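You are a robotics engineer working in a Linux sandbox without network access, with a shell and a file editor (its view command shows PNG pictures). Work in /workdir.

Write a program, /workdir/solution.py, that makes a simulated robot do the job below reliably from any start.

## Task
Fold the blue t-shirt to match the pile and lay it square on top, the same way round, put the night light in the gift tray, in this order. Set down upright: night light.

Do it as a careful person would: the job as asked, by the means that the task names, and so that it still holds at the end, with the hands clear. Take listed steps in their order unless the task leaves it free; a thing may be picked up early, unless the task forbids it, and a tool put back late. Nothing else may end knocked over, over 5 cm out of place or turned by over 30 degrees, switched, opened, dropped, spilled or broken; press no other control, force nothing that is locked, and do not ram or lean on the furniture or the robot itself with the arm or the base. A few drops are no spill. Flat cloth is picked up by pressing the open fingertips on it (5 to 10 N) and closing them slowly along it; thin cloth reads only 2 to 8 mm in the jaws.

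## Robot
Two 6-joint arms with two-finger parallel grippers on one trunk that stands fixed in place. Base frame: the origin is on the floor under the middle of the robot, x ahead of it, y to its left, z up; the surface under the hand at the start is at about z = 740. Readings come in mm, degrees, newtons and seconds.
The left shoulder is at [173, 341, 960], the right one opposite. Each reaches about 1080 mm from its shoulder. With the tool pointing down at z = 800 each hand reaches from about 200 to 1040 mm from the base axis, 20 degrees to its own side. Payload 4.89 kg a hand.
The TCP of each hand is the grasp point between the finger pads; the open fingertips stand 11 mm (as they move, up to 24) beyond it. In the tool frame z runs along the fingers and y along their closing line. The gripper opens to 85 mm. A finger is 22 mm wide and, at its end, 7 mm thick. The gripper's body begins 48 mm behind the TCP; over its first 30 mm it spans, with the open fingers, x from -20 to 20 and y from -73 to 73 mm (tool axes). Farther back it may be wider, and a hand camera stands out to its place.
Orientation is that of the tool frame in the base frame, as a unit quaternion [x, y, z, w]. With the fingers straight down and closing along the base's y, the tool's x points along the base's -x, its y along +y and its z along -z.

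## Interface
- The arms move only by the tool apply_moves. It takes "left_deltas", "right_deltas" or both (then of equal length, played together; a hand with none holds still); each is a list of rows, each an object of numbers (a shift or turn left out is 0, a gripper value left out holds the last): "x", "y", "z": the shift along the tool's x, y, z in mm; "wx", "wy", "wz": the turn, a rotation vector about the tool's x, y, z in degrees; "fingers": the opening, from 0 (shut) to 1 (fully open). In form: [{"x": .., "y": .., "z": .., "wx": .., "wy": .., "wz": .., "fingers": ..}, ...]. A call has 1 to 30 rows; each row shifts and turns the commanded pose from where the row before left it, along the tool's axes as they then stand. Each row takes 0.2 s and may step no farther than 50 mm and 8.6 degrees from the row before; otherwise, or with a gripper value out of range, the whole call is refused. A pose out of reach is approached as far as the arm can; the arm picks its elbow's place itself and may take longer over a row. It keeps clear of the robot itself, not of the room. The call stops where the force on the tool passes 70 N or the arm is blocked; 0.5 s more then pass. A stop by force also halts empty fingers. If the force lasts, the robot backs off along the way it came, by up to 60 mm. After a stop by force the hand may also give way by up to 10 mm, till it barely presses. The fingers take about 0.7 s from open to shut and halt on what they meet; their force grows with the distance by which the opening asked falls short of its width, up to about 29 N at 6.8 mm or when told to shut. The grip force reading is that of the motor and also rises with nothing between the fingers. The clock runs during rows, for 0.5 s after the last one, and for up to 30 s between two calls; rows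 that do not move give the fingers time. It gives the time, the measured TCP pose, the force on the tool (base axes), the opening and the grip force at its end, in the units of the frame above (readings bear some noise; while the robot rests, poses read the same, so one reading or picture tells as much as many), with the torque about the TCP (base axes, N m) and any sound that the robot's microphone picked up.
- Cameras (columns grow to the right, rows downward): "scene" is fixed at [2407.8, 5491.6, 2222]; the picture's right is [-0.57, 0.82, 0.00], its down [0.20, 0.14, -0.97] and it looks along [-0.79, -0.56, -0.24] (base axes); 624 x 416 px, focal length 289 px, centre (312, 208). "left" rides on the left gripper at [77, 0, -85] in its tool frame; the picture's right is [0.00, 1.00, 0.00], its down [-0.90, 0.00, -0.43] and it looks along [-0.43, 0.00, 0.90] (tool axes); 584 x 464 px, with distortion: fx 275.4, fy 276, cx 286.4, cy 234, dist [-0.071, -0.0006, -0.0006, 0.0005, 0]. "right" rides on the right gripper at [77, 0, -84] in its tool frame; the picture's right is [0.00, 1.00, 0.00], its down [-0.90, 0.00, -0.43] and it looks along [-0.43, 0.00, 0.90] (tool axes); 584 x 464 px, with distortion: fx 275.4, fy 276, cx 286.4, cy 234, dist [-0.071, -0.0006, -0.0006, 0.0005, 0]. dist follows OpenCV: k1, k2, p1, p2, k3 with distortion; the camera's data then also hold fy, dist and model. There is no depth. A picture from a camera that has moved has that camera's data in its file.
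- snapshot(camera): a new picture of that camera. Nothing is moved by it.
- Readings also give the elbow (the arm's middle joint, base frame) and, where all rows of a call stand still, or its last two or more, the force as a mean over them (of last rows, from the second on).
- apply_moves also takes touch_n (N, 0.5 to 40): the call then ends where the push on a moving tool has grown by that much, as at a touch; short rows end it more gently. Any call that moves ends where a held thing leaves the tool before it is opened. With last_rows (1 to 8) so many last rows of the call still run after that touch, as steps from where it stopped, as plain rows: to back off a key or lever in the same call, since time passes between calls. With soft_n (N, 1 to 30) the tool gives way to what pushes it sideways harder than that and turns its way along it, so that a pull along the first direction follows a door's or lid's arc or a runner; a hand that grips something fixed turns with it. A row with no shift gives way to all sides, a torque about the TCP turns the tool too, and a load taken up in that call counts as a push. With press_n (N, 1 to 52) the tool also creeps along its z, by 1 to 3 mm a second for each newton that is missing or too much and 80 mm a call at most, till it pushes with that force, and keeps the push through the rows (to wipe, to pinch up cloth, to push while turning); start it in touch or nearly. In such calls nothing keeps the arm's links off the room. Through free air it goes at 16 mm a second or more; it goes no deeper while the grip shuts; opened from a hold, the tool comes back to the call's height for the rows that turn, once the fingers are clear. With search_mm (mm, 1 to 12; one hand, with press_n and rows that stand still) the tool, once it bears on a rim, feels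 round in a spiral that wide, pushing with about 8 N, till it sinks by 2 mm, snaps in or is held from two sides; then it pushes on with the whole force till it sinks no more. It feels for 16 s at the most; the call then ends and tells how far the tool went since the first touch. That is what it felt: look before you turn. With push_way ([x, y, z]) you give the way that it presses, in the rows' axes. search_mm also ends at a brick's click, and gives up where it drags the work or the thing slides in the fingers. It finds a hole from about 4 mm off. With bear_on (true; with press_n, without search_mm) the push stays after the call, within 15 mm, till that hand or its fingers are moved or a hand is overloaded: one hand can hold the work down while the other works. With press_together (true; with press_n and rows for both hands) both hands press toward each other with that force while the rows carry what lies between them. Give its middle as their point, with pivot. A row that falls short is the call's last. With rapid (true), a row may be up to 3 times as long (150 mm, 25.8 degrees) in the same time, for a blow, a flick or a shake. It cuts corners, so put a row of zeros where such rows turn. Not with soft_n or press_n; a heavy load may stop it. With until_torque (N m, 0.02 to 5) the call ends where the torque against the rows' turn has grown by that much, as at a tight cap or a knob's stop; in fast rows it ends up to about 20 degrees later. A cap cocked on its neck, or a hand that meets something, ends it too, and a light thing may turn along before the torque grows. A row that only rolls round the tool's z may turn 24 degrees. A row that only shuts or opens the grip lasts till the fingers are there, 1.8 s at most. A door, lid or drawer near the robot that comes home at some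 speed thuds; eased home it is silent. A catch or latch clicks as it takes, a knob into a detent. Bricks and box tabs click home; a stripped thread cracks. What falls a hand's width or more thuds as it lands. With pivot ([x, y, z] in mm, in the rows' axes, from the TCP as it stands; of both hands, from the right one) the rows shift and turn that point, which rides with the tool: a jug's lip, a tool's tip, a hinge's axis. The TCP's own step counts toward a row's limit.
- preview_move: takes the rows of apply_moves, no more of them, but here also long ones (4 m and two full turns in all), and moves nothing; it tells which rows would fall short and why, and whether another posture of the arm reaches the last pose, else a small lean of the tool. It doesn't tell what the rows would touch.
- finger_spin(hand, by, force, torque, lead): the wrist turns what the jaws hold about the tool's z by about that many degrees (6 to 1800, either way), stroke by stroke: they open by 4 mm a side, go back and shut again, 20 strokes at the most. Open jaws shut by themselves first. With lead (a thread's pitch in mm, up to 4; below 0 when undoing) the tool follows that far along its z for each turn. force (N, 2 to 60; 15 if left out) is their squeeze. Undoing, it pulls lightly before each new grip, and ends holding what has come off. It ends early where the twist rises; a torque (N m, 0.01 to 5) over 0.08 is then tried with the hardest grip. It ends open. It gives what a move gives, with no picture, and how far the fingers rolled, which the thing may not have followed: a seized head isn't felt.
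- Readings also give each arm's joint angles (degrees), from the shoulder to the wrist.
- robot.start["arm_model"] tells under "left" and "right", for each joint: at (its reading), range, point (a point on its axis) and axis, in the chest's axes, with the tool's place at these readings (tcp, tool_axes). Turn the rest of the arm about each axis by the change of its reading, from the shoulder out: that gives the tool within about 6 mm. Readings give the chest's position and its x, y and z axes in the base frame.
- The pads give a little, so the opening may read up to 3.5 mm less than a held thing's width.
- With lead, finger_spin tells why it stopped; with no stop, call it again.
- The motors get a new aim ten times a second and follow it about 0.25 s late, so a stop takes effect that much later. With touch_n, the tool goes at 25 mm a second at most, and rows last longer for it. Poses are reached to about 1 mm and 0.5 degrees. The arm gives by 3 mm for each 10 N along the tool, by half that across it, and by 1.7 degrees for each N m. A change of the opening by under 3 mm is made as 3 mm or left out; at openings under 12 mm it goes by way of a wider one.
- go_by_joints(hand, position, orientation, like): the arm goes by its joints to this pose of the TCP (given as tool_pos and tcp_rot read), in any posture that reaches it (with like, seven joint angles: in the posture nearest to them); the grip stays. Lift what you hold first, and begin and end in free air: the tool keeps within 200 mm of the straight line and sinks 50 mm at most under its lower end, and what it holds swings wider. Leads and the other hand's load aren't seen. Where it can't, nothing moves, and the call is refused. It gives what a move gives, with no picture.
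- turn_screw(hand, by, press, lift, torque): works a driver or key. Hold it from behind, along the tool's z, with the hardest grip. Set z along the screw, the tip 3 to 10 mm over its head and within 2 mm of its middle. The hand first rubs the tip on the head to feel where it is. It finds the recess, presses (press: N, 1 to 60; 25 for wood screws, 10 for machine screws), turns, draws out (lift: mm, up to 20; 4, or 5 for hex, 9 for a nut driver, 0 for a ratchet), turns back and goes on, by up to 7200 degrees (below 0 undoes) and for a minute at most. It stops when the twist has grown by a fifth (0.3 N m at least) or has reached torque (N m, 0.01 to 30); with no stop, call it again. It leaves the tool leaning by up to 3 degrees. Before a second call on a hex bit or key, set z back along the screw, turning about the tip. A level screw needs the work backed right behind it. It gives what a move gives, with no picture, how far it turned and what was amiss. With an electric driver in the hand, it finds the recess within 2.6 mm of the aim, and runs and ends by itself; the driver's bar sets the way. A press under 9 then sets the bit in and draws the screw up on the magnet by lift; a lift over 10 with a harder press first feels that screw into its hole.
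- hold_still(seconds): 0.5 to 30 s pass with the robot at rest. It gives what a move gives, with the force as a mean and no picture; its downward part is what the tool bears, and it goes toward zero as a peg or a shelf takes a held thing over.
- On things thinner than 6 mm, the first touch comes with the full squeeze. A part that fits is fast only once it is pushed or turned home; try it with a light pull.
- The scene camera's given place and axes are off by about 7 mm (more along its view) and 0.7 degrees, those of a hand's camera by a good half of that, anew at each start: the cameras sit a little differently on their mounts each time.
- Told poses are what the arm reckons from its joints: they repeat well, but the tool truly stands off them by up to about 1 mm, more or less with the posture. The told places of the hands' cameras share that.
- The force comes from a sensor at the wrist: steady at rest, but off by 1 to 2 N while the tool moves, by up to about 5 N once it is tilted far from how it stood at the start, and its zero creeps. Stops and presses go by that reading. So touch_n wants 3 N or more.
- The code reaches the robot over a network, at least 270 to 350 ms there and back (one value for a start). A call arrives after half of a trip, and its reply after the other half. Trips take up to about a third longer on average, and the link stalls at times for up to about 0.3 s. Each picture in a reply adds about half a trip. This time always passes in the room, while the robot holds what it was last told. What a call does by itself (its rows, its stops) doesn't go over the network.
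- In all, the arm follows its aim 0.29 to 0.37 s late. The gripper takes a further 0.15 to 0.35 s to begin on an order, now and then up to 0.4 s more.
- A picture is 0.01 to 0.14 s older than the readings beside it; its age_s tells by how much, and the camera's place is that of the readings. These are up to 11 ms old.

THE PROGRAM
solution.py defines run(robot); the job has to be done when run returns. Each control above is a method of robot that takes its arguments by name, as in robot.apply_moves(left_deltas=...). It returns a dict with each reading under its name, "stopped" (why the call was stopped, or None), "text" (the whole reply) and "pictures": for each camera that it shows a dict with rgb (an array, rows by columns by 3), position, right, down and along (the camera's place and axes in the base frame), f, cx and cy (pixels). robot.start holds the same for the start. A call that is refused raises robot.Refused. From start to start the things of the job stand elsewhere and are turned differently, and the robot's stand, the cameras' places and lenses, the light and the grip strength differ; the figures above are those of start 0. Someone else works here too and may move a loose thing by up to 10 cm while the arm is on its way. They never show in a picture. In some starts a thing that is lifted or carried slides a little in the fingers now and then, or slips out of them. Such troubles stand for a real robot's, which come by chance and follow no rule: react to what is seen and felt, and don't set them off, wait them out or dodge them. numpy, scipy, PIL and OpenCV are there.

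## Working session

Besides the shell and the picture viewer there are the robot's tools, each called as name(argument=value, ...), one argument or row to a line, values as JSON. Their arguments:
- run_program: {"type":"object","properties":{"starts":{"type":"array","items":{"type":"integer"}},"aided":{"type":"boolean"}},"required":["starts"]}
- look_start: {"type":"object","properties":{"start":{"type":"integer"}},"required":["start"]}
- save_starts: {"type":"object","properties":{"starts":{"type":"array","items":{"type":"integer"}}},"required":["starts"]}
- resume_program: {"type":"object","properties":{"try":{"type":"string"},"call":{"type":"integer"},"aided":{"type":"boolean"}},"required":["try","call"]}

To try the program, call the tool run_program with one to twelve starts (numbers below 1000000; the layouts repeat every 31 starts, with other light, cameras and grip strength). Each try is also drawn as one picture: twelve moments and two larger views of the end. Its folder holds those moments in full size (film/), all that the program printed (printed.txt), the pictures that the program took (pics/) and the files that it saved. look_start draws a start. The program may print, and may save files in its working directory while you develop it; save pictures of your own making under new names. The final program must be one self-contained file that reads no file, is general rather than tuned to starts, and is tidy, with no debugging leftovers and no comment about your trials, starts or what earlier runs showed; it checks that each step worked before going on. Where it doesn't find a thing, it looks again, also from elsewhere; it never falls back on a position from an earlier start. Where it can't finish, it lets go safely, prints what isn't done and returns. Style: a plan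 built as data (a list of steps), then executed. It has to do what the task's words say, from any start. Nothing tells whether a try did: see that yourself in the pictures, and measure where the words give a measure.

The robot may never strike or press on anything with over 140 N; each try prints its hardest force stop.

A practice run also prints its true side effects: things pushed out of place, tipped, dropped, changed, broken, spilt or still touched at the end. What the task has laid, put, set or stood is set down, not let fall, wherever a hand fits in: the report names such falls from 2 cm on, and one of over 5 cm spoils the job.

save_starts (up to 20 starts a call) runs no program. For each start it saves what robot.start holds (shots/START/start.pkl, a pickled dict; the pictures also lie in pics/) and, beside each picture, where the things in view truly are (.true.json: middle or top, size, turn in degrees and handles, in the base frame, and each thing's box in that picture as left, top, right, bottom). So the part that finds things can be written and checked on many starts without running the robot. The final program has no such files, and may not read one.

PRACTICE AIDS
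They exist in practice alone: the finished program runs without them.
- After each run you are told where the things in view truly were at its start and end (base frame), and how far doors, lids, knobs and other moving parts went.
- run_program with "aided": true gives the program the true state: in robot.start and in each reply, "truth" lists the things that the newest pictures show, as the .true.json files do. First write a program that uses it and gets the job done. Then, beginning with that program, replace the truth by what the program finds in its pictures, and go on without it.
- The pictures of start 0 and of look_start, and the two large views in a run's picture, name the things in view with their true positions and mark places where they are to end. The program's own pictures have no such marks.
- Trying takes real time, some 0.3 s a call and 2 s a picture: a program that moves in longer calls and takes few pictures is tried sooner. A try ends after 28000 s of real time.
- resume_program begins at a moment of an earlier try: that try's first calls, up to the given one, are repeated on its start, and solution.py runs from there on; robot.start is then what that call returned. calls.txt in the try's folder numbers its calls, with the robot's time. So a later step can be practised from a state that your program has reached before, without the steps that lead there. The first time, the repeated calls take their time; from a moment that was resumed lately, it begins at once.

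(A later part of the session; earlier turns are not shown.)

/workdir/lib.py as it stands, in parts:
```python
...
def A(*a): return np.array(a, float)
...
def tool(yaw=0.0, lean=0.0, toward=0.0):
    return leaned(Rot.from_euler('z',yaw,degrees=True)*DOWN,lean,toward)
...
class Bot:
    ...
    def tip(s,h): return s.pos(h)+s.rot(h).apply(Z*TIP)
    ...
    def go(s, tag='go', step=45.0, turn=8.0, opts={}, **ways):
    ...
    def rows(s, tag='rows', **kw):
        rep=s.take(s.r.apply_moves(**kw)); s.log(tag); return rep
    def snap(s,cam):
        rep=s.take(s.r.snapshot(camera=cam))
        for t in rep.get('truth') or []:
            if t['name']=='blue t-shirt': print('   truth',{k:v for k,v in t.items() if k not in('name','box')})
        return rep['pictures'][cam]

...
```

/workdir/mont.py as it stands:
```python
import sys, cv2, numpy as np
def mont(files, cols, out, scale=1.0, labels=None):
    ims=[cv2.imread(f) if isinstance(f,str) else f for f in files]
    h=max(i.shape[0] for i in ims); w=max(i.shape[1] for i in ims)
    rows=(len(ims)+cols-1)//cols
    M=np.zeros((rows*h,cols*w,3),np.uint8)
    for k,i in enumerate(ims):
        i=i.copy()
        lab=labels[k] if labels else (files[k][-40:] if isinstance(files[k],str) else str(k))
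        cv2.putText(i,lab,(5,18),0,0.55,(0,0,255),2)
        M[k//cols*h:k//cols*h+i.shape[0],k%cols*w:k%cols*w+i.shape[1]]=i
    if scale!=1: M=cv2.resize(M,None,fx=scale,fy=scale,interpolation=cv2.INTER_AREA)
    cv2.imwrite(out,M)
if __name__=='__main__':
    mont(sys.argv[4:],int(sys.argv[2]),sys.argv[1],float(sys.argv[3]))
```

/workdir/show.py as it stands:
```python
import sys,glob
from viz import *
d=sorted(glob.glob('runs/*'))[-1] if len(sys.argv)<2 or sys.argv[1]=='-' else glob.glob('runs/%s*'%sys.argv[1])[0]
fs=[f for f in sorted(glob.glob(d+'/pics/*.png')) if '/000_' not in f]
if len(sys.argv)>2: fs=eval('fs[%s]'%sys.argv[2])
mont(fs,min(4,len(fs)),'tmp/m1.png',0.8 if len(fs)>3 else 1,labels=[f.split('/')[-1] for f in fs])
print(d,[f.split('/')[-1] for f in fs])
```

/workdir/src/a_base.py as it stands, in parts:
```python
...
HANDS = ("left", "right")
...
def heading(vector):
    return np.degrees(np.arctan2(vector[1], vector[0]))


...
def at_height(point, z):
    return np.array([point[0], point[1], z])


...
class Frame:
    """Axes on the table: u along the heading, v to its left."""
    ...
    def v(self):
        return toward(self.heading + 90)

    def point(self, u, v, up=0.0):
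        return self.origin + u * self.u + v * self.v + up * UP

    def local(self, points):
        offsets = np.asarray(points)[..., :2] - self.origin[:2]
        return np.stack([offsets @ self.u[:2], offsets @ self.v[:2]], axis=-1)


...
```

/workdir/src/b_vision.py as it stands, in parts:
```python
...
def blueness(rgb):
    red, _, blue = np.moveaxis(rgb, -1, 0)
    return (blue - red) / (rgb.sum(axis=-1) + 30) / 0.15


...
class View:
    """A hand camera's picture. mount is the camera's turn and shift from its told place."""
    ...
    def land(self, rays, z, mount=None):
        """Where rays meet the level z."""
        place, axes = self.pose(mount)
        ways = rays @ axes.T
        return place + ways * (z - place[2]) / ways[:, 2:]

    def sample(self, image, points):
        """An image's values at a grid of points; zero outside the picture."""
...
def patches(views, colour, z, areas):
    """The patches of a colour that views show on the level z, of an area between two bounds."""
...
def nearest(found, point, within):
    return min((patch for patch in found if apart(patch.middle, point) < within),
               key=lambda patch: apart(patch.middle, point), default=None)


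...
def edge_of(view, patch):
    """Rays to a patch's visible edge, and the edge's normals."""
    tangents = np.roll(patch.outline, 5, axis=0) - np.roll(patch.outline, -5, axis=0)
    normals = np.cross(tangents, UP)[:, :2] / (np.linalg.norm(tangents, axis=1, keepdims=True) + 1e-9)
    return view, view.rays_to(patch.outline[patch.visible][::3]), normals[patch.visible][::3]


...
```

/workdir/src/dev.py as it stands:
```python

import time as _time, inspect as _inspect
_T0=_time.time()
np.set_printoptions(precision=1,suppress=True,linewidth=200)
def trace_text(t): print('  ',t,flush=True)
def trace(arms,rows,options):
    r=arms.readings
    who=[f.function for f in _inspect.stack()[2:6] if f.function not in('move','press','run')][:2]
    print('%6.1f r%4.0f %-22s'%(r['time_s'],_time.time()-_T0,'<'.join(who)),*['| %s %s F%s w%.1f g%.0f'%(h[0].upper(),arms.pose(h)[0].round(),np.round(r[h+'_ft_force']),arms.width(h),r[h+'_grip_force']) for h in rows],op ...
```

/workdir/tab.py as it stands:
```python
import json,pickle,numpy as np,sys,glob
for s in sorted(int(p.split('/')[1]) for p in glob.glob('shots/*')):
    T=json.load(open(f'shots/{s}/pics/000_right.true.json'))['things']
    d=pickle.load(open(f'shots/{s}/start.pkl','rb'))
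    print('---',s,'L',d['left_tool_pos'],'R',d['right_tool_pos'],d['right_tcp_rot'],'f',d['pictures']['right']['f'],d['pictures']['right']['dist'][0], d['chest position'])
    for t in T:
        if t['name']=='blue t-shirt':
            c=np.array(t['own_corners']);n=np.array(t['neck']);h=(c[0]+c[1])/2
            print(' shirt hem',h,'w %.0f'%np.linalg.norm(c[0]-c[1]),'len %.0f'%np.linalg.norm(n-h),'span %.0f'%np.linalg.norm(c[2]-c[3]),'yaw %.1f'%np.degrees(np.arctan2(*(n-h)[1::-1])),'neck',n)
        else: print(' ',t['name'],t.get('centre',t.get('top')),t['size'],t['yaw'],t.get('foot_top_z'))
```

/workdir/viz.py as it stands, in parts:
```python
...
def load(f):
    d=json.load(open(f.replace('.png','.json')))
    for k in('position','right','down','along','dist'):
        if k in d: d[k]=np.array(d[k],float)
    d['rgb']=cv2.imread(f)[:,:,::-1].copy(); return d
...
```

```bash
cd /workdir; python3 tab.py; ls runs/011_start3 runs/011_start3/pics; cat runs/011_start3/printed.txt; cat shots/3/pics/000_left.true.json
```

```text
--- 0 L [383.9, 650.5, 972.4] R [549.2, -111.2, 1069.3] [0.0, 1.0, 0.001, 0.0] f 275.4 -0.071 [0.0, -0.1, 960.0]
 shirt hem [467.5  79.5 742.5] w 365 len 484 span 548 yaw 0.5 neck [951.  84. 742.]
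  night light [779.0, 488.0, 768.0] [40.0, 40.0, 56.0] -94.0 [740.0, 796.0]
  works tray [816.0, -315.0, 744.0] [122.0, 102.0] -102.0 None
  folded blue t-shirt [588.0, -352.0, 771.0] [215.0, 244.0, 21.0] -92.0 [761.0, 781.0]
  folded blue t-shirt [585.0, -362.0, 750.0] [215.0, 244.0, 21.0] -95.0 [738.0, 762.0]
--- 1 L [537.1, 159.7, 1030.5] R [567.1, -335.7, 1032.1] [0.0, 1.0, 0.0, 0.0] f 275.4 -0.071 [-0.0, -0.0, 960.0]
 shirt hem [527.5 -52.5 742. ] w 365 len 484 span 549 yaw 1.2 neck [1011.  -42.  742.]
  night light [810.0, 433.0, 768.0] [40.0, 40.0, 56.0] 26.0 [740.0, 796.0]
  works tray [937.0, -509.0, 744.0] [122.0, 102.0] -96.0 None
  folded blue t-shirt [641.0, -539.0, 771.0] [215.0, 244.0, 21.0] -92.0 [761.0, 781.0]
  folded blue t-shirt [639.0, -550.0, 750.0] [215.0, 244.0, 21.0] -94.0 [738.0, 762.0]
--- 2 L [620.7, 322.5, 1042.8] R [698.4, -313.0, 1051.6] [0.0, 1.0, 0.0, 0.0] f 275.4 -0.071 [0.2, 0.1, 959.8]
 shirt hem [425.5  27.5 742. ] w 365 len 484 span 549 yaw 1.2 neck [909.  38. 742.]
  night light [786.0, 386.0, 768.0] [40.0, 40.0, 56.0] -89.0 [740.0, 796.0]
  works tray [848.0, -423.0, 744.0] [122.0, 102.0] -58.0 None
  folded blue t-shirt [579.0, -359.0, 771.0] [215.0, 244.0, 21.0] -78.0 [761.0, 781.0]
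  gift tray [848.0, -423.0, 751.0] [130.0, 110.0, 22.0] -58.0 [740.0, 762.0]
--- 3 L [526.3, 193.1, 987.9] R [499.7, -254.4, 1066.5] [-0.001, 1.0, 0.001, 0.0] f 275.4 -0.071 [0.3, 0.2, 960.0]
 shirt hem [491.  61. 742.] w 364 len 484 span 549 yaw -2.8 neck [974.  37. 742.]
  night light [707.0, 368.0, 768.0] [40.0, 40.0, 56.0] 87.0 [740.0, 796.0]
  works tray [910.0, -342.0, 744.0] [122.0, 102.0] -80.0 None
  folded blue t-shirt [637.0, -393.0, 771.0] [215.0, 244.0, 21.0] -101.0 [761.0, 781.0]
  folded blue t-shirt [633.0, -406.0, 750.0] [215.0, 244.0, 21.0] -104.0 [738.0, 762.0]
--- 4 L [704.9, 261.8, 1007.0] R [673.9, -241.1, 1051.0] [0.0, 1.0, 0.0, 0.0] f 275.4 -0.071 [-0.1, -0.1, 959.8]
 shirt hem [474.5  22.  742. ] w 364 len 484 span 548 yaw 2.3 neck [958.  41. 742.]
  night light [689.0, 375.0, 768.0] [40.0, 40.0, 56.0] 62.0 [740.0, 796.0]
  works tray [928.0, -358.0, 744.0] [122.0, 102.0] -86.0 None
  folded blue t-shirt [644.0, -423.0, 771.0] [215.0, 244.0, 21.0] -87.0 [761.0, 781.0]
  folded blue t-shirt [643.0, -430.0, 750.0] [215.0, 244.0, 21.0] -90.0 [738.0, 762.0]
  gift tray [928.0, -358.0, 751.0] [130.0, 110.0, 22.0] -86.0 [740.0, 762.0]
--- 5 L [550.9, 102.6, 1006.6] R [658.7, -330.8, 1038.3] [0.0, 1.0, 0.0, -0.001] f 275.4 -0.071 [0.2, 0.1, 959.9]
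 shirt hem [551.5 -94.  742. ] w 364 len 484 span 550 yaw -2.6 neck [1035. -116.  742.]
  night light [704.0, 344.0, 768.0] [40.0, 40.0, 56.0] 112.0 [740.0, 796.0]
  works tray [915.0, -491.0, 744.0] [122.0, 102.0] -104.0 None
  folded blue t-shirt [669.0, -496.0, 771.0] [215.0, 244.0, 21.0] -85.0 [761.0, 781.0]
  folded blue t-shirt [671.0, -501.0, 750.0] [215.0, 244.0, 21.0] -87.0 [738.0, 762.0]
  gift tray [915.0, -491.0, 751.0] [130.0, 110.0, 22.0] -104.0 [740.0, 762.0]
--- 6 L [636.0, 222.0, 1068.5] R [681.6, -392.5, 995.1] [0.0, 1.0, -0.001, 0.001] f 275.4 -0.071 [-0.2, 0.0, 960.0]
 shirt hem [ 463.5 -103.   742. ] w 364 len 484 span 548 yaw -1.7 neck [ 947. -117.  742.]
  night light [575.0, 305.0, 768.0] [40.0, 40.0, 56.0] -136.0 [740.0, 796.0]
  works tray [915.0, -491.0, 744.0] [122.0, 102.0] -114.0 None
  folded blue t-shirt [567.0, -495.0, 771.0] [215.0, 244.0, 21.0] -91.0 [761.0, 781.0]
  gift tray [915.0, -491.0, 751.0] [130.0, 110.0, 22.0] -114.0 [740.0, 762.0]
--- 7 L [642.1, 300.5, 1067.2] R [641.8, -180.7, 1063.5] [0.0, 1.0, 0.0, 0.001] f 275.4 -0.071 [0.0, -0.2, 959.9]
 shirt hem [419.5  26.  742. ] w 365 len 484 span 549 yaw 3.3 neck [903.  54. 742.]
  night light [782.0, 382.0, 768.0] [40.0, 40.0, 56.0] -63.0 [740.0, 796.0]
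  works tray [892.0, -349.0, 744.0] [122.0, 102.0] -95.0 None
  folded blue t-shirt [600.0, -375.0, 771.0] [215.0, 244.0, 21.0] -88.0 [761.0, 781.0]
  folded blue t-shirt [598.0, -383.0, 750.0] [215.0, 244.0, 21.0] -91.0 [738.0, 762.0]
  gift tray [892.0, -349.0, 751.0] [130.0, 110.0, 22.0] -95.0 [740.0, 762.0]
--- 8 L [394.8, 623.7, 990.2] R [701.6, -338.9, 987.9] [0.0, 1.0, 0.0, 0.0] f 275.4 -0.071 [-0.1, 0.2, 960.1]
 shirt hem [511.   11.5 742. ] w 365 len 484 span 549 yaw 2.0 neck [995.  28. 742.]
  night light [833.0, 391.0, 768.0] [40.0, 40.0, 56.0] -78.0 [740.0, 796.0]
  works tray [903.0, -353.0, 744.0] [122.0, 102.0] -109.0 None
  folded blue t-shirt [642.0, -418.0, 771.0] [215.0, 244.0, 21.0] -92.0 [761.0, 781.0]
  folded blue t-shirt [639.0, -428.0, 750.0] [215.0, 244.0, 21.0] -95.0 [738.0, 762.0]
  gift tray [903.0, -353.0, 751.0] [130.0, 110.0, 22.0] -109.0 [740.0, 762.0]
--- 9 L [528.1, 188.3, 1059.2] R [535.3, -165.9, 1026.8] [0.0, 1.0, -0.001, 0.001] f 275.4 -0.071 [0.1, -0.1, 960.0]
 shirt hem [454.5  45.  742. ] w 364 len 484 span 548 yaw 1.8 neck [938.  60. 742.]
  night light [652.0, 459.0, 768.0] [40.0, 40.0, 56.0] 1.0 [740.0, 796.0]
  works tray [832.0, -439.0, 744.0] [122.0, 102.0] -107.0 None
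  folded blue t-shirt [600.0, -412.0, 771.0] [215.0, 244.0, 21.0] -89.0 [761.0, 781.0]
  folded blue t-shirt [597.0, -420.0, 750.0] [215.0, 244.0, 21.0] -91.0 [738.0, 762.0]
--- 10 L [563.5, 197.3, 1059.1] R [681.9, -321.0, 996.6] [0.0, 1.0, 0.0, 0.001] f 275.4 -0.071 [0.1, -0.1, 960.0]
 shirt hem [469.5 -84.  742. ] w 364 len 484 span 548 yaw 2.3 neck [953. -65. 742.]
  night light [829.0, 359.0, 768.0] [40.0, 40.0, 56.0] -75.0 [740.0, 796.0]
  works tray [940.0, -431.0, 744.0] [122.0, 102.0] -76.0 None
  folded blue t-shirt [638.0, -433.0, 771.0] [215.0, 244.0, 21.0] -80.0 [761.0, 781.0]
  folded blue t-shirt [640.0, -435.0, 750.0] [215.0, 244.0, 21.0] -83.0 [738.0, 762.0]
  gift tray [940.0, -431.0, 751.0] [130.0, 110.0, 22.0] -76.0 [740.0, 762.0]
--- 11 L [577.5, 265.7, 1010.3] R [620.7, -268.0, 1009.8] [0.0, 1.0, 0.0, 0.0] f 275.4 -0.071 [0.0, -0.1, 959.9]
 shirt hem [429.5 -26.5 742. ] w 364 len 483 span 549 yaw 4.9 neck [911.  15. 742.]
  night light [731.0, 354.0, 768.0] [40.0, 40.0, 56.0] 180.0 [740.0, 796.0]
  folded blue t-shirt [584.0, -461.0, 771.0] [215.0, 244.0, 21.0] -92.0 [761.0, 781.0]
  folded blue t-shirt [581.0, -471.0, 750.0] [215.0, 244.0, 21.0] -94.0 [738.0, 762.0]
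  gift tray [865.0, -432.0, 751.0] [130.0, 110.0, 22.0] -85.0 [740.0, 762.0]
--- 12 L [428.2, 549.4, 1116.0] R [482.0, -360.2, 981.0] [0.0, 1.0, -0.001, 0.001] f 275.4 -0.071 [-0.0, -0.2, 960.0]
 shirt hem [ 530.5 -130.   742. ] w 364 len 484 span 549 yaw 2.3 neck [1014. -111.  742.]
  works tray [881.0, -533.0, 744.0] [122.0, 102.0] -71.0 None
  folded blue t-shirt [615.0, -566.0, 771.0] [215.0, 244.0, 21.0] -90.0 [761.0, 781.0]
  folded blue t-shirt [613.0, -575.0, 750.0] [215.0, 244.0, 21.0] -92.0 [738.0, 762.0]
--- 13 L [524.4, 197.5, 1058.0] R [577.1, -342.3, 1020.9] [0.0, 1.0, 0.0, 0.0] f 275.4 -0.071 [0.0, -0.1, 960.0]
 shirt hem [471.  -34.5 742.5] w 366 len 483 span 546 yaw 3.5 neck [953.  -5. 742.]
  night light [854.0, 271.0, 768.0] [40.0, 40.0, 56.0] 152.0 [740.0, 796.0]
  works tray [880.0, -491.0, 744.0] [122.0, 102.0] -70.0 None
  folded blue t-shirt [639.0, -472.0, 771.0] [215.0, 244.0, 21.0] -94.0 [761.0, 781.0]
  folded blue t-shirt [636.0, -484.0, 750.0] [215.0, 244.0, 21.0] -97.0 [738.0, 762.0]
  gift tray [880.0, -491.0, 751.0] [130.0, 110.0, 22.0] -70.0 [740.0, 762.0]
--- 14 L [652.1, 329.0, 1013.0] R [696.4, -338.1, 973.7] [0.0, 1.0, 0.0, 0.0] f 275.4 -0.071 [-0.1, -0.1, 960.1]
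 shirt hem [486.5 -17.5 742. ] w 364 len 484 span 549 yaw 5.3 neck [968.  27. 742.]
  night light [725.0, 463.0, 768.0] [40.0, 40.0, 56.0] 36.0 [740.0, 796.0]
  works tray [877.0, -459.0, 744.0] [122.0, 102.0] -110.0 None
  folded blue t-shirt [639.0, -487.0, 771.0] [215.0, 244.0, 21.0] -87.0 [761.0, 781.0]
  folded blue t-shirt [638.0, -494.0, 750.0] [215.0, 244.0, 21.0] -90.0 [738.0, 762.0]
  gift tray [877.0, -459.0, 751.0] [130.0, 110.0, 22.0] -110.0 [740.0, 762.0]
--- 15 L [410.5, 587.0, 981.0] R [616.4, -320.7, 1012.0] [0.0, 1.0, 0.0, 0.0] f 275.4 -0.071 [0.0, -0.1, 959.9]
 shirt hem [447.5  15.5 742. ] w 365 len 484 span 548 yaw 1.7 neck [931.  30. 742.]
  night light [900.0, 300.0, 768.0] [40.0, 40.0, 56.0] 151.0 [740.0, 796.0]
  works tray [793.0, -500.0, 744.0] [122.0, 102.0] -77.0 None
  folded blue t-shirt [566.0, -401.0, 771.0] [215.0, 244.0, 21.0] -91.0 [761.0, 781.0]
  folded blue t-shirt [564.0, -410.0, 750.0] [215.0, 244.0, 21.0] -94.0 [738.0, 762.0]
  gift tray [793.0, -500.0, 751.0] [130.0, 110.0, 22.0] -77.0 [740.0, 762.0]
runs/011_start3:
calls.txt
film
film.png
pics
printed.txt
solution.py

runs/011_start3/pics:
000_left.json
000_left.png
000_right.json
000_right.png
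000_scene.json
000_scene.png
002_left.json
002_left.png
003_right.json
003_right.png
007_left.json
007_left.png
010_left.json
010_left.png
014_right.json
014_right.png
017_right.json
017_right.png
021_left.json
021_left.png
025_right.json
025_right.png
027_right.json
027_right.png
   1.9 r   3 overviews<survey       | L [ 560.  240. 1179.] F[0. 0. 0.] w85.1 g0 | R [ 560. -240. 1180.] F[1. 0. 0.] w85.1 g0  
   6.1 r  10 park<look              | R [ 479. -430. 1020.] F[0. 1. 1.] w85.1 g0  
   9.1 r  13 look<survey            | L [ 720.   17. 1105.] F[ 0. -0.  0.] w85.1 g0  
  12.9 r  17 look<survey            | L [ 696.   17. 1003.] F[ 1. -0. -0.] w85.1 g0  
  18.5 r  25 park<look              | L [ 481.  430. 1021.] F[ 0. -0. -0.] w85.1 g0  
  22.0 r  27 look<survey            | R [ 693.   48. 1102.] F[ 0.  0. -0.] w85.1 g0  
  25.8 r  31 look<survey            | R [ 697.   74. 1003.] F[0. 0. 0.] w85.1 g0  
   mounts {'left': array([ 0. ,  0.3, -0.4,  1.6, -4.1,  7. ]), 'right': array([ 0.5,  0.2,  0.2,  1.1, -8.3, 19.7])} level 734.5 agreeing 0.99
  33.0 r  39 park<look              | R [ 479. -430. 1020.] F[0. 0. 0.] w85.1 g0  
  36.0 r  41 look<find              | L [ 674.  115. 1247.] F[-0.  0.  0.] w85.1 g0  
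  39.9 r  45 park<look              | L [ 480.  428. 1018.] F[ 1. -1.  0.] w85.1 g0  
  41.5 r  46 look<measure_pile      | R [ 557. -405. 1023.] F[ 0. -0.  0.] w85.1 g0  
  43.9 r  49 look<find              | R [ 696. -401. 1029.] F[0. 1. 1.] w85.1 g0  
   ribs 0.0325 0.0354
Shirt(frame=Frame(origin=array([495.1,  59.1, 731.5]), heading=np.float64(-2.899999999999999)), length=np.float64(490.818988697289), half_width=np.float64(179.19193276202066))
Box(frame=Frame(origin=array([ 634.3, -394.6,  775.5]), heading=169.11447143554688), length=np.float64(227.52334048772582), width=np.float64(205.03161533371252))
{"time_s": 0.0, "things": [{"name": "blue t-shirt", "centre": [750.0, 48.0, 742.0], "corners": [[890.0, 316.0, 743.0], [500.0, 243.0, 742.0], [482.0, -121.0, 742.0], [863.0, -232.0, 743.0]], "top_z": 747.0, "own_corners": [[482.0, -121.0, 742.0], [500.0, 243.0, 742.0], [890.0, 316.0, 743.0], [863.0, -232.0, 743.0]], "lies_open": 1.0, "neck": [974.0, 37.0, 742.0], "box": [32, 135, 358, 410]}, {"name": "night light", "centre": [707.0, 368.0, 768.0], "size": [40.0, 40.0, 56.0], "yaw": 87.0, "tilt": 0, "foot_top_z": [740.0, 796.0], "box": [404, 283, 416, 295]}, {"name": "works tray", "top": [910.0, -342.0, 744.0], "size": [122.0, 102.0], "yaw": -80.0}, {"name": "folded blue t-shirt", "centre": [637.0, -393.0, 771.0], "size": [215.0, 244.0, 21.0], "yaw": -101.0, "tilt": 0, "foot_top_z": [761.0, 781.0], "box": [-49, 236, -16, 324]}, {"name": "folded blue t-shirt", "centre": [633.0, -406.0, 750.0], "size": [215.0, 244.0, 21.0], "yaw": -104.0, "tilt": 0, "foot_top_z": [738.0, 762.0], "box": [-48, 197, -11, 314]}]}
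```

```bash
cd /workdir; python3 show.py 011_start3; cat runs/011_start3/pics/027_right.json
```

```text
runs/011_start3 ['002_left.png', '003_right.png', '007_left.png', '010_left.png', '014_right.png', '017_right.png', '021_left.png', '025_right.png', '027_right.png']
{"position": [638.0, -402.0, 1148.9], "right": [0.0017, 1.0, 0.0057], "down": [0.964, -0.0031, 0.2659], "along": [0.2659, 0.0051, -0.964], "f": 275.4, "cx": 286.4, "cy": 234.0, "fy": 276.0, "dist": [-0.071, -0.0006, -0.0006, 0.0005, 0], "model": "radial", "age_s": 0.046}
```

View /workdir/tmp/m1.png

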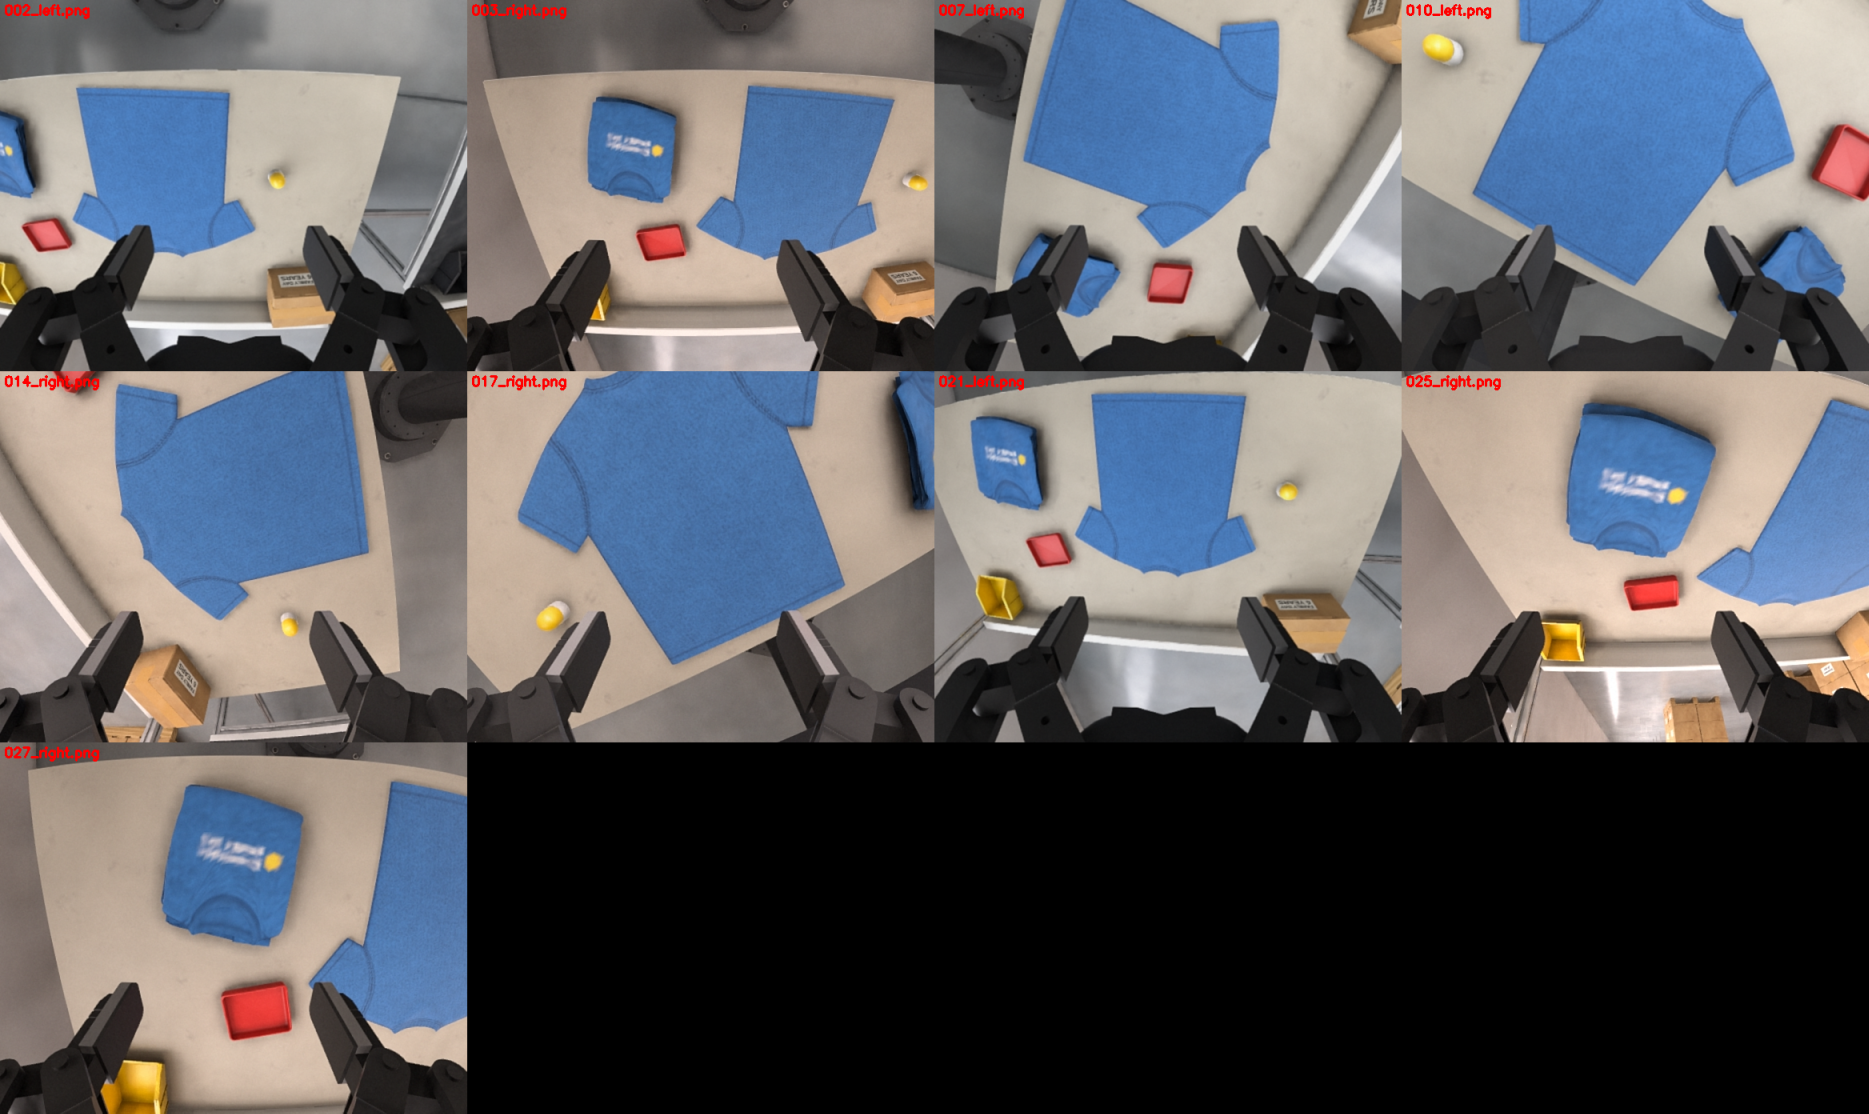

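```bash
cd /workdir; cat > off.py <<'E'
import glob,json,sys
import viz
exec(open('src/a_base.py').read()+open('src/b_vision.py').read()+open('src/c_job.py').read()+open('src/dev.py').read())
def views_of(run,mounts=None):
    fs=[f for f in sorted(glob.glob(f'runs/{run}/pics/*.png')) if '/000_' not in f and 'scene' not in f]
    out=[]
    for f in fs:
        h='left' if 'left' in f else 'right'
        out.append(View(h,viz.load(f),np.zeros(6) if mounts is None else mounts[h]))
    return out
def truth(s):
    T=[]
    for c in ('left','right','scene'):
        T+=json.load(open(f'shots/{s}/pics/000_{c}.true.json'))['things']
    return T
E
cat > t1.py <<'E'
from off import *
# colour statistics
for s in range(16):
    line=f'{s:2d}'
    for h in HANDS:
        p=viz.load(f'shots/{s}/pics/000_{h}.png'); v=View(h,p,np.zeros(6))
        X,Y=np.meshgrid(np.arange(520,1000,10.),np.arange(-600,600,10.))
        G=np.stack([X,Y,0*X+740],-1)
        ok=v.sample(v.clear,G)>.99
        rgb=v.sample(v.rgb,G)[ok]
        b=blueness(rgb)*.15
        if (b<.1).sum()>20: t=np.median(rgb[b<.1],0)
        else: t=np.zeros(3)
        c=np.median(rgb[b>.15],0) if (b>.15).sum()>20 else np.zeros(3)
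        line+=f' | table {t.round()} {blueness(t)*.15:.2f} cloth {c.round()} {blueness(c)*.15:.2f} mid {blueness((t+c)/2)*.15:.2f}'
    print(line)
E
python3 t1.py
```

```text
 0 | table [220. 207. 191.] -0.04 cloth [117. 160. 222.] 0.20 mid 0.06 | table [193. 193. 184.] -0.02 cloth [ 78. 131. 198.] 0.28 mid 0.11
 1 | table [211. 206. 191.] -0.03 cloth [ 87. 139. 205.] 0.26 mid 0.09 | table [185. 172. 156.] -0.05 cloth [ 77. 118. 169.] 0.23 mid 0.07
 2 | table [187. 177. 161.] -0.05 cloth [ 71. 114. 169.] 0.25 mid 0.08 | table [213. 204. 187.] -0.04 cloth [ 86. 137. 201.] 0.25 mid 0.08
 3 | table [186. 177. 164.] -0.04 cloth [ 77. 121. 178.] 0.25 mid 0.08 | table [195. 173. 156.] -0.07 cloth [ 79. 116. 166.] 0.22 mid 0.05
 4 | table [181. 178. 168.] -0.02 cloth [ 71. 120. 183.] 0.28 mid 0.10 | table [215. 204. 191.] -0.04 cloth [ 85. 136. 202.] 0.26 mid 0.09
 5 | table [190. 182. 165.] -0.04 cloth [ 82. 128. 184.] 0.24 mid 0.08 | table [194. 185. 167.] -0.05 cloth [ 79. 127. 184.] 0.25 mid 0.08
 6 | table [202. 189. 169.] -0.06 cloth [ 82. 128. 184.] 0.24 mid 0.07 | table [185. 178. 169.] -0.03 cloth [ 73. 118. 180.] 0.27 mid 0.09
 7 | table [183. 184. 176.] -0.01 cloth [ 69. 118. 183.] 0.29 mid 0.11 | table [198. 190. 173.] -0.04 cloth [ 77. 126. 184.] 0.26 mid 0.08
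 8 | table [218. 213. 199.] -0.03 cloth [111. 157. 220.] 0.21 mid 0.08 | table [218. 203. 185.] -0.05 cloth [ 93. 144. 206.] 0.24 mid 0.07
 9 | table [195. 185. 164.] -0.05 cloth [ 76. 122. 175.] 0.25 mid 0.07 | table [179. 167. 151.] -0.05 cloth [ 70. 109. 158.] 0.24 mid 0.07
10 | table [206. 207. 193.] -0.02 cloth [ 83. 139. 208.] 0.27 mid 0.10 | table [189. 179. 164.] -0.05 cloth [ 75. 120. 175.] 0.25 mid 0.08
11 | table [162. 152. 135.] -0.06 cloth [ 65. 101. 147.] 0.24 mid 0.07 | table [164. 150. 137.] -0.06 cloth [ 61.  95. 140.] 0.24 mid 0.06
12 | table [206. 195. 173.] -0.05 cloth [100. 144. 196.] 0.20 mid 0.06 | table [202. 197. 184.] -0.03 cloth [ 87. 137. 201.] 0.25 mid 0.09
13 | table [191. 182. 166.] -0.04 cloth [ 75. 119. 175.] 0.25 mid 0.08 | table [201. 194. 179.] -0.04 cloth [ 79. 126. 185.] 0.25 mid 0.08
14 | table [212. 202. 182.] -0.05 cloth [ 96. 149. 211.] 0.24 mid 0.08 | table [244. 233. 214.] -0.04 cloth [ 98. 155. 223.] 0.25 mid 0.08
15 | table [197. 180. 159.] -0.07 cloth [101. 136. 182.] 0.18 mid 0.04 | table [207. 194. 176.] -0.05 cloth [ 84. 130. 185.] 0.24 mid 0.07
```

```bash
cd /workdir; sed -i 's|+ 30) / 0.15$|+ 30) / 0.08|' src/b_vision.py; grep -n "/ 0\.\(08\|16\|19\)" src/b_vision.py; cat > t2.py <<'E'
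from off import *
def fit(edges,z,spread):
    def landed(g):
        m=dict(left=g[:7],right=g[7:14])
        return [view.land(rays*np.array([1+m[view.hand][6]/100]*2+[1]), z+g[14], m[view.hand][:6])[:, :2] for view, rays, _ in edges]
    def misfits(guess):
        points = landed(guess)
        across = [np.sum((points[a][own] - points[b][their]) * edges[b][2][their], axis=1)*.2 for a, b, own, their in pairs]
        return np.concatenate(across + [guess / spread])
    guess=np.zeros(15)
    for radius in (35, 20, 10, 5, 4):
        points, pairs = landed(guess), []
        for b, tree in enumerate(map(cKDTree, points)):
            for a in set(range(len(edges))) - {b}:
                distance, their = tree.query(points[a])
                own = (distance < radius) & (np.sum(edges[a][2] * edges[b][2][their], axis=1) > 0.9)
                pairs.append((a, b, own, their[own]))
        r = least_squares(misfits, guess, loss="soft_l1", f_scale=1.5, x_scale=spread, max_nfev=8); guess=r.x
    return guess,np.std(r.fun[:-15])*5,landed(guess)
for s in (3,5,11,12):
    V=views_of(f'011_start{s}')[:6]
    sh=[t for t in truth(s) if t['name']=='blue t-shirt'][0]; c=np.array(sh['own_corners']); mid=np.array(sh['centre'])
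    seen = [(view, nearest(patches([view], blueness, 743, (40e3, 300e3)), mid, 200)) for view in V]
    E=[edge_of(v,p) for v,p in seen if p]
    o=(c[0]+c[1])/2; F=Frame(o,heading(np.array(sh['neck'])-o))
    for name,sp in (('fixed',[.5]*3+[4]*3+[1e-3]),('focal',[.5]*3+[4]*3+[1]),):
      for lv in (1e-3,4):
        g,res,L=fit(E,743,np.array(sp*2+[lv]))
        P=F.local(np.concatenate(L))
        hem=np.median(P[(abs(P[:,1])<150)&(P[:,0]<30),0]); l=np.median(P[(P[:,0]>30)&(P[:,0]<250)&(P[:,1]>100),1]); r=np.median(P[(P[:,0]>30)&(P[:,0]<250)&(P[:,1]<-100),1]); n=np.median(P[(abs(P[:,1])<10)&(P[:,0]>400),0])
        print(s,name,g,'res %.2f hem %.1f l %.1f r %.1f neck %.1f'%(res,hem,l,r,n))
E
python3 t2.py
```

```text
12:    return (blue - red) / (rgb.sum(axis=-1) + 30) / 0.08
17:    return (red - green - np.abs(green - blue)) / (rgb.sum(axis=-1) + 30) / 0.16
22:    return (np.minimum(red, green) - blue) / (rgb.sum(axis=-1) + 30) / 0.19
3 fixed [ 0.2  0.4 -0.4 -0.   0.3 -1.4  0.   0.6  0.1  0.   2.9 -4.4 11.3  0.  -0. ] res 0.80 hem 0.5 l 180.1 r -180.3 neck 481.1
3 fixed [ 0.2  0.4 -0.4  0.2 -1.2  1.9 -0.   0.6  0.1  0.1  2.7 -5.7 14.6  0.  -3.8] res 0.79 hem 0.9 l 180.3 r -180.4 neck 481.9
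3 focal [ 0.2  0.4 -0.4 -0.3  0.2 -1.1  0.1  0.7 -0.   0.1  3.6 -4.  13.1  0.5 -0. ] res 0.80 hem 0.4 l 180.1 r -180.3 neck 481.4
3 focal [ 0.1  0.4 -0.4  0.2 -1.2  1.4 -0.   0.7  0.   0.1  3.3 -5.3 15.8  0.4 -3.5] res 0.78 hem 0.8 l 180.3 r -180.4 neck 481.9
5 fixed [-0.3 -0.3 -0.1  2.9  2.8 -2.   0.  -0.   0.5 -0.1 -1.  -6.5 -1.   0.   0. ] res 0.89 hem -1.6 l 180.1 r -180.7 neck 478.2
5 fixed [-0.3 -0.3 -0.1  2.9  2.9 -2.2  0.  -0.   0.5 -0.1 -1.  -6.4 -1.2  0.   0.2] res 0.89 hem -1.6 l 180.1 r -180.7 neck 478.2
5 focal [-0.3 -0.2 -0.1  2.2  3.  -0.8  0.4  0.1  0.4 -0.1  0.2 -5.6  1.9  0.8  0. ] res 0.86 hem -1.8 l 180.2 r -180.8 neck 478.6
5 focal [-0.3 -0.2 -0.   2.2  3.5 -1.7  0.4  0.1  0.3 -0.1  0.3 -5.   1.3  0.8  1.1] res 0.86 hem -1.9 l 180.2 r -180.7 neck 478.3
11 fixed [-0.2 -0.5 -0.1  2.2 -5.8  8.7  0.   0.   0.2  0.1  0.1 -0.8 -1.8  0.  -0. ] res 0.80 hem -0.7 l 181.1 r -179.5 neck 479.4
11 fixed [-0.2 -0.5 -0.1  2.2 -6.1  9.5  0.   0.   0.2  0.1 -0.  -1.1 -1.   0.  -0.9] res 0.80 hem -0.7 l 181.1 r -179.6 neck 479.4
11 focal [-0.1 -0.4 -0.1  1.3 -5.5 10.8  0.6  0.   0.2  0.1  0.5 -0.8 -0.8  0.3 -0. ] res 0.79 hem -0.9 l 181.1 r -179.5 neck 479.6
11 focal [-0.1 -0.4 -0.1  1.4 -5.7 11.5  0.6  0.   0.2  0.1  0.5 -1.  -0.2  0.3 -0.7] res 0.78 hem -0.8 l 181.1 r -179.6 neck 479.6
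12 fixed [-0.4 -0.7 -0.1  4.7  2.1 -5.4  0.   0.2  0.4  0.5 -1.   4.4 -1.9  0.  -0. ] res 1.17 hem 0.1 l 181.3 r -180.0 neck 481.2
12 fixed [ -0.3  -0.6  -0.3   5.2  -2.8   6.    0.   -0.1   0.3   0.3  -1.2  -1.9   9.5   0.  -13.9] res 0.99 hem 1.5 l 181.3 r -181.3 neck 484.5
12 focal [-0.3 -0.5 -0.1  3.2  2.8 -1.6  1.   0.2  0.2  0.4  0.5  5.2  1.6  0.9 -0. ] res 1.13 hem -0.1 l 181.3 r -180.2 neck 481.6
12 focal [ -0.2  -0.5  -0.4   3.7  -1.8   9.8   1.1  -0.    0.2   0.2  -0.3  -1.4  10.9   0.5 -13.5] res 0.96 hem 1.3 l 181.2 r -181.3 neck 484.9
```

```bash
cd /workdir; cat > t3.py <<'E'
from off import *
from mont import mont
ims=[];ims2=[]
for s in (3,5,11,12):
    V=views_of(f'011_start{s}')[-1]
    p=[t for t in truth(s) if t['name']=='folded blue t-shirt'][0]
    F=Frame(at_height(p['centre'],776),p['yaw']+90)
    u,v=np.meshgrid(np.arange(160,-160,-.75),np.arange(150,-150,-.75),indexing='ij')
    im=V.sample(V.rgb,F.point(u[...,None],v[...,None]))
    b=im[...,2]; n=np.clip(128+ (np.log(cv2.GaussianBlur(b,(0,0),2)+1)-np.log(np.median(b[100:300,100:300])))*400,0,255)
    im=im[:,:,::-1].astype('u1').copy()
    cv2.rectangle(im,(int((150-107.5)/.75),int((160-122)/.75)),(int((150+107.5)/.75),int((160+122)/.75)),(0,0,255),1)
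    ims.append(im); ims2.append(cv2.cvtColor(n.astype('u1'),cv2.COLOR_GRAY2BGR))
mont(ims+ims2,4,'tmp/m1.png')
E
python3 t3.py
```

```text
(no output)
```

View /workdir/tmp/m1.png

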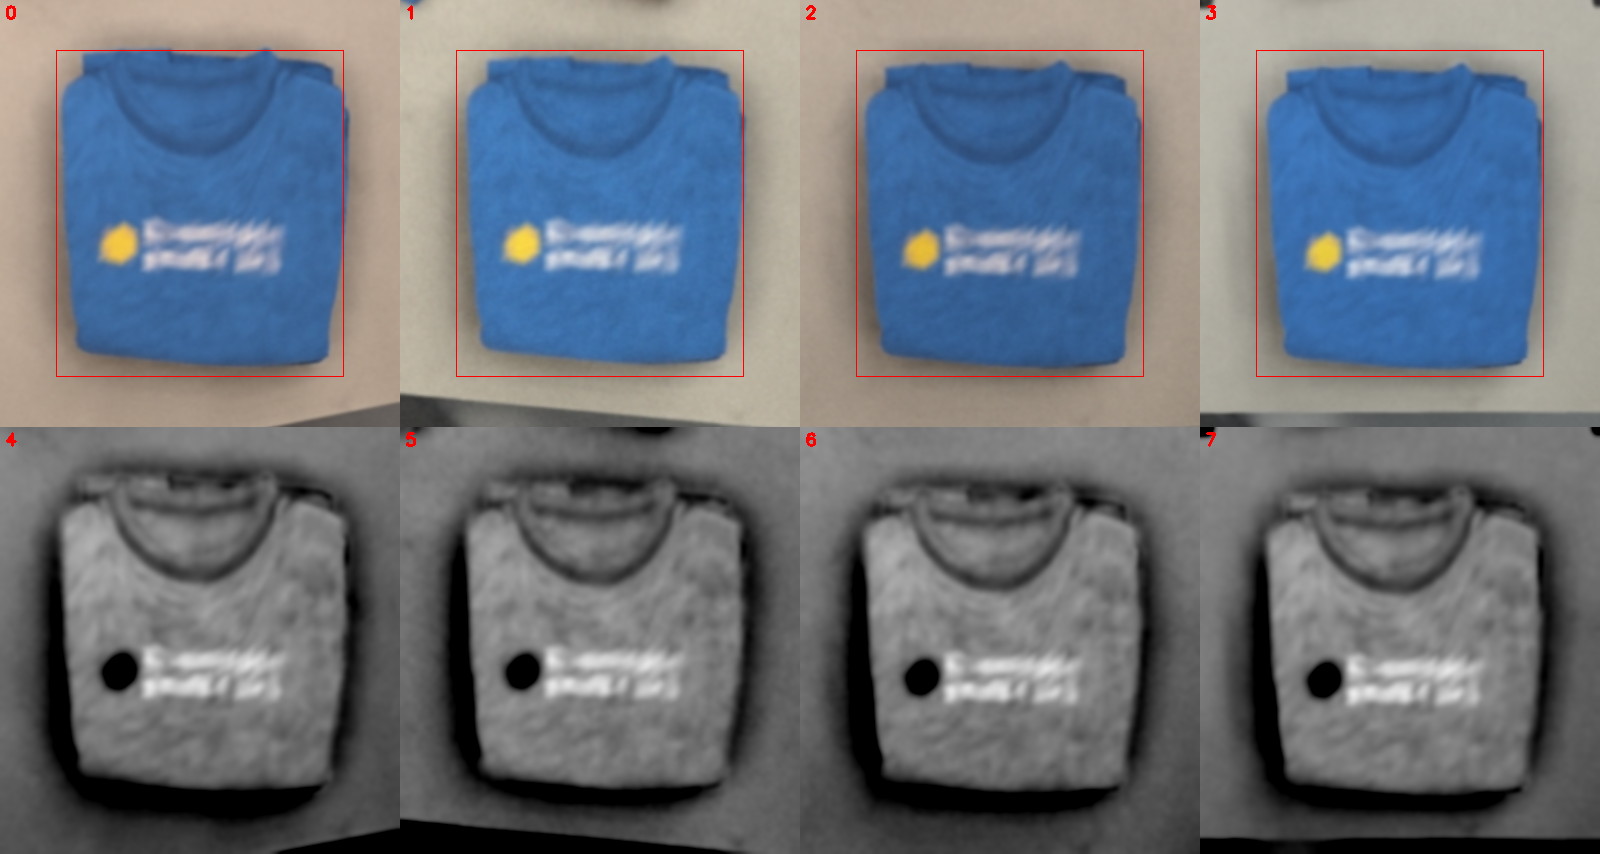

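```bash
cd /workdir; cp solution.py tmp/survey_solution.py; tail -8 runs/010_start3/calls.txt | cut -c1-200; cat > e7.py <<'E'
def dirv(a): return A(np.cos(np.radians(a)),np.sin(np.radians(a)),0)
def show(b):
    b.snap('right')
    for t in b.last['truth']:
        if t['name']=='folded blue t-shirt': print('   pile',t['centre'],t['yaw'])
def run(robot):
    b=Bot(robot)
    c=A(640,-393,781); yaw=-11; u=dirv(yaw); v=np.cross(Z,u); R=tool(yaw)
    def look(): b.go('look',right=[(b.tip('right')+Z*60,None),(c+u*60+Z*250,R,1)]); show(b)
    b.go('aside',left=[(A(480,300,1000),tool(),1)])
    look()
    for d,force in ((u*30,3),(-v*25,4)):
        b.go('over',right=[(c+Z*100,R,1),(c+Z*18,R,1)])
        b.rows('press',right_deltas=[{}]*8,press_n=force)
        e=R.inv().apply(d/4)
        b.rows('slide',right_deltas=[dict(x=e[0],y=e[1])]*4,press_n=force)
        look()
E
cat lib.py e7.py > solution.py
```

```text
52 109.7 s snapshot
53 110.2 s snapshot
54 112.9 s apply_moves
55 114.6 s apply_moves
56 118.0 s apply_moves
57 118.3 s snapshot
58 118.8 s snapshot
59 119.3 s snapshot
```

resume_program(
  try="runs/010_start3",
  call=59,
  aided=true,
)

```text
start 3: the program ran to its end; ended at 145 s after 13 calls; force stops 0; side effects: none; picture: runs/012_start3/film.png
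truly, at the start (base frame, mm): blue t-shirt middle [750.0, 48.0, 742.0], its own corners (two of the hem, then the upper outer ends) [[482.0, -121.0, 742.0], [500.0, 243.0, 742.0], [890.0, 316.0, 743.0], [863.0, -232.0, 743.0]], the middle of its top edge [974.0, 37.0, 742.0], 100% lying open; night light middle [707.0, 368.0, 768.0], turned 87.0 degrees; works tray top [910.0, -342.0, 744.0], turned -80.0 degrees; folded blue t-shirt middle [637.0, -393.0, 771.0], turned -101.0 degrees; folded blue t-shirt middle [633.0, -406.0, 750.0], turned -104.0 degrees
truly, at the end (base frame, mm): blue t-shirt middle [629.0, -402.0, 795.0], its own corners (two of the hem, then the upper outer ends) [[734.0, -368.0, 790.0], [698.0, -483.0, 791.0], [663.0, -369.0, 786.0], [658.0, -456.0, 807.0]], the middle of its top edge [753.0, -439.0, 775.0], 28% lying open; night light middle [707.0, 368.0, 768.0], turned 87.0 degrees; works tray top [910.0, -342.0, 744.0], turned -80.0 degrees; folded blue t-shirt middle [634.0, -392.0, 771.0], turned -102.0 degrees; folded blue t-shirt middle [630.0, -405.0, 750.0], turned -104.0 degrees; gift tray middle [910.0, -342.0, 751.0], turned -80.0 degrees
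aside gap288 st560 t=122.4 r=2  | L [479. 299. 999.] F[ 0.  0. -0.] w85.1 g0 | R [ 599. -386. 1081.] F[0. 1. 0.] w85.1 g0
look gap447 st623 t=124.6 r=3  | L [479. 300. 999.] F[ 0. -0.  0.] w85.1 g0 | R [ 698. -404. 1030.] F[ 1. -0. -0.] w85.1 g0
   truth {'centre': [625.0, -393.0, 796.0], 'corners': [[766.0, -326.0, 797.0], [546.0, -280.0, 789.0], [501.0, -464.0, 799.0], [725.0, -510.0, 784.0]], 'top_z': 824.0, 'own_corners': [[730.0, -365.0, 793.0], [690.0, -478.0, 798.0], [664.0, -359.0, 789.0], [650.0, -448.0, 812.0]], 'lies_open': 0.27, 'neck': [747.0, -428.0, 783.0]}
   pile [634.0, -392.0, 771.0] -102.0
   pile [630.0, -405.0, 750.0] -104.0
over gap447 st592 t=127.3 r=8  | L [479. 300. 999.] F[0. 0. 0.] w85.1 g0 | R [ 640. -394.  799.] F[1. 0. 0.] w85.1 g0
press    t=130.0 r=27  | L [479. 300. 999.] F[0. 0. 0.] w85.1 g0 | R [ 640. -394.  793.] F[1. 0. 1.] w85.1 g0
slide    t=131.8 r=40  | L [479. 300. 999.] F[ 0. -0.  0.] w85.1 g0 | R [ 670. -400.  792.] F[-0.  0.  1.] w85.1 g0
look gap447 st623 t=134.2 r=51  | L [479. 300. 999.] F[ 0. -0.  0.] w85.1 g0 | R [ 699. -405. 1030.] F[ 0.  0. -0.] w85.1 g0
   truth {'centre': [631.0, -394.0, 795.0], 'corners': [[770.0, -322.0, 794.0], [547.0, -280.0, 791.0], [511.0, -469.0, 806.0], [735.0, -507.0, 776.0]], 'top_z': 820.0, 'own_corners': [[734.0, -363.0, 790.0], [701.0, -477.0, 792.0], [665.0, -361.0, 787.0], [661.0, -446.0, 806.0]], 'lies_open': 0.27, 'neck': [756.0, -424.0, 775.0]}
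   pile [634.0, -392.0, 771.0] -102.0
   pile [630.0, -405.0, 750.0] -104.0
over gap447 st591 t=136.9 r=58  | L [479. 300. 999.] F[1. 0. 0.] w85.1 g0 | R [ 641. -394.  800.] F[1. 0. 0.] w85.1 g0
press    t=139.6 r=79  | L [479. 300. 999.] F[ 0. -0.  0.] w85.1 g0 | R [ 641. -394.  789.] F[0. 0. 2.] w85.1 g0
slide    t=141.4 r=100  | L [479. 299. 999.] F[ 0. -0.  0.] w85.1 g0 | R [ 637. -418.  787.] F[1. 2. 1.] w85.1 g0
look gap447 st623 t=143.8 r=117  | L [479. 300. 999.] F[ 1. -0.  0.] w85.1 g0 | R [ 698. -404. 1031.] F[0. 0. 0.] w85.1 g0
   truth {'centre': [629.0, -402.0, 795.0], 'corners': [[767.0, -338.0, 793.0], [550.0, -283.0, 799.0], [505.0, -470.0, 801.0], [731.0, -520.0, 771.0]], 'top_z': 819.0, 'own_corners': [[734.0, -368.0, 790.0], [698.0, -483.0, 791.0], [663.0, -369.0, 786.0], [658.0, -456.0, 807.0]], 'lies_open': 0.28, 'neck': [753.0, -439.0, 775.0]}
   pile [634.0, -392.0, 771.0] -102.0
   pile [630.0, -405.0, 750.0] -104.0
```

```bash
cd /workdir; python3 show.py; sed -i 's/for d,force in ((u\*30,3),(-v\*25,4))/for d,force in ((u*30,5),(v*25,7))/; s/(c+Z\*18,R,1)/(c+Z*6,R,1)/' e7.py; cat lib.py e7.py > solution.py
```

```text
runs/012_start3 ['082_scene.png', '085_right.png', '092_right.png', '098_right.png']
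```

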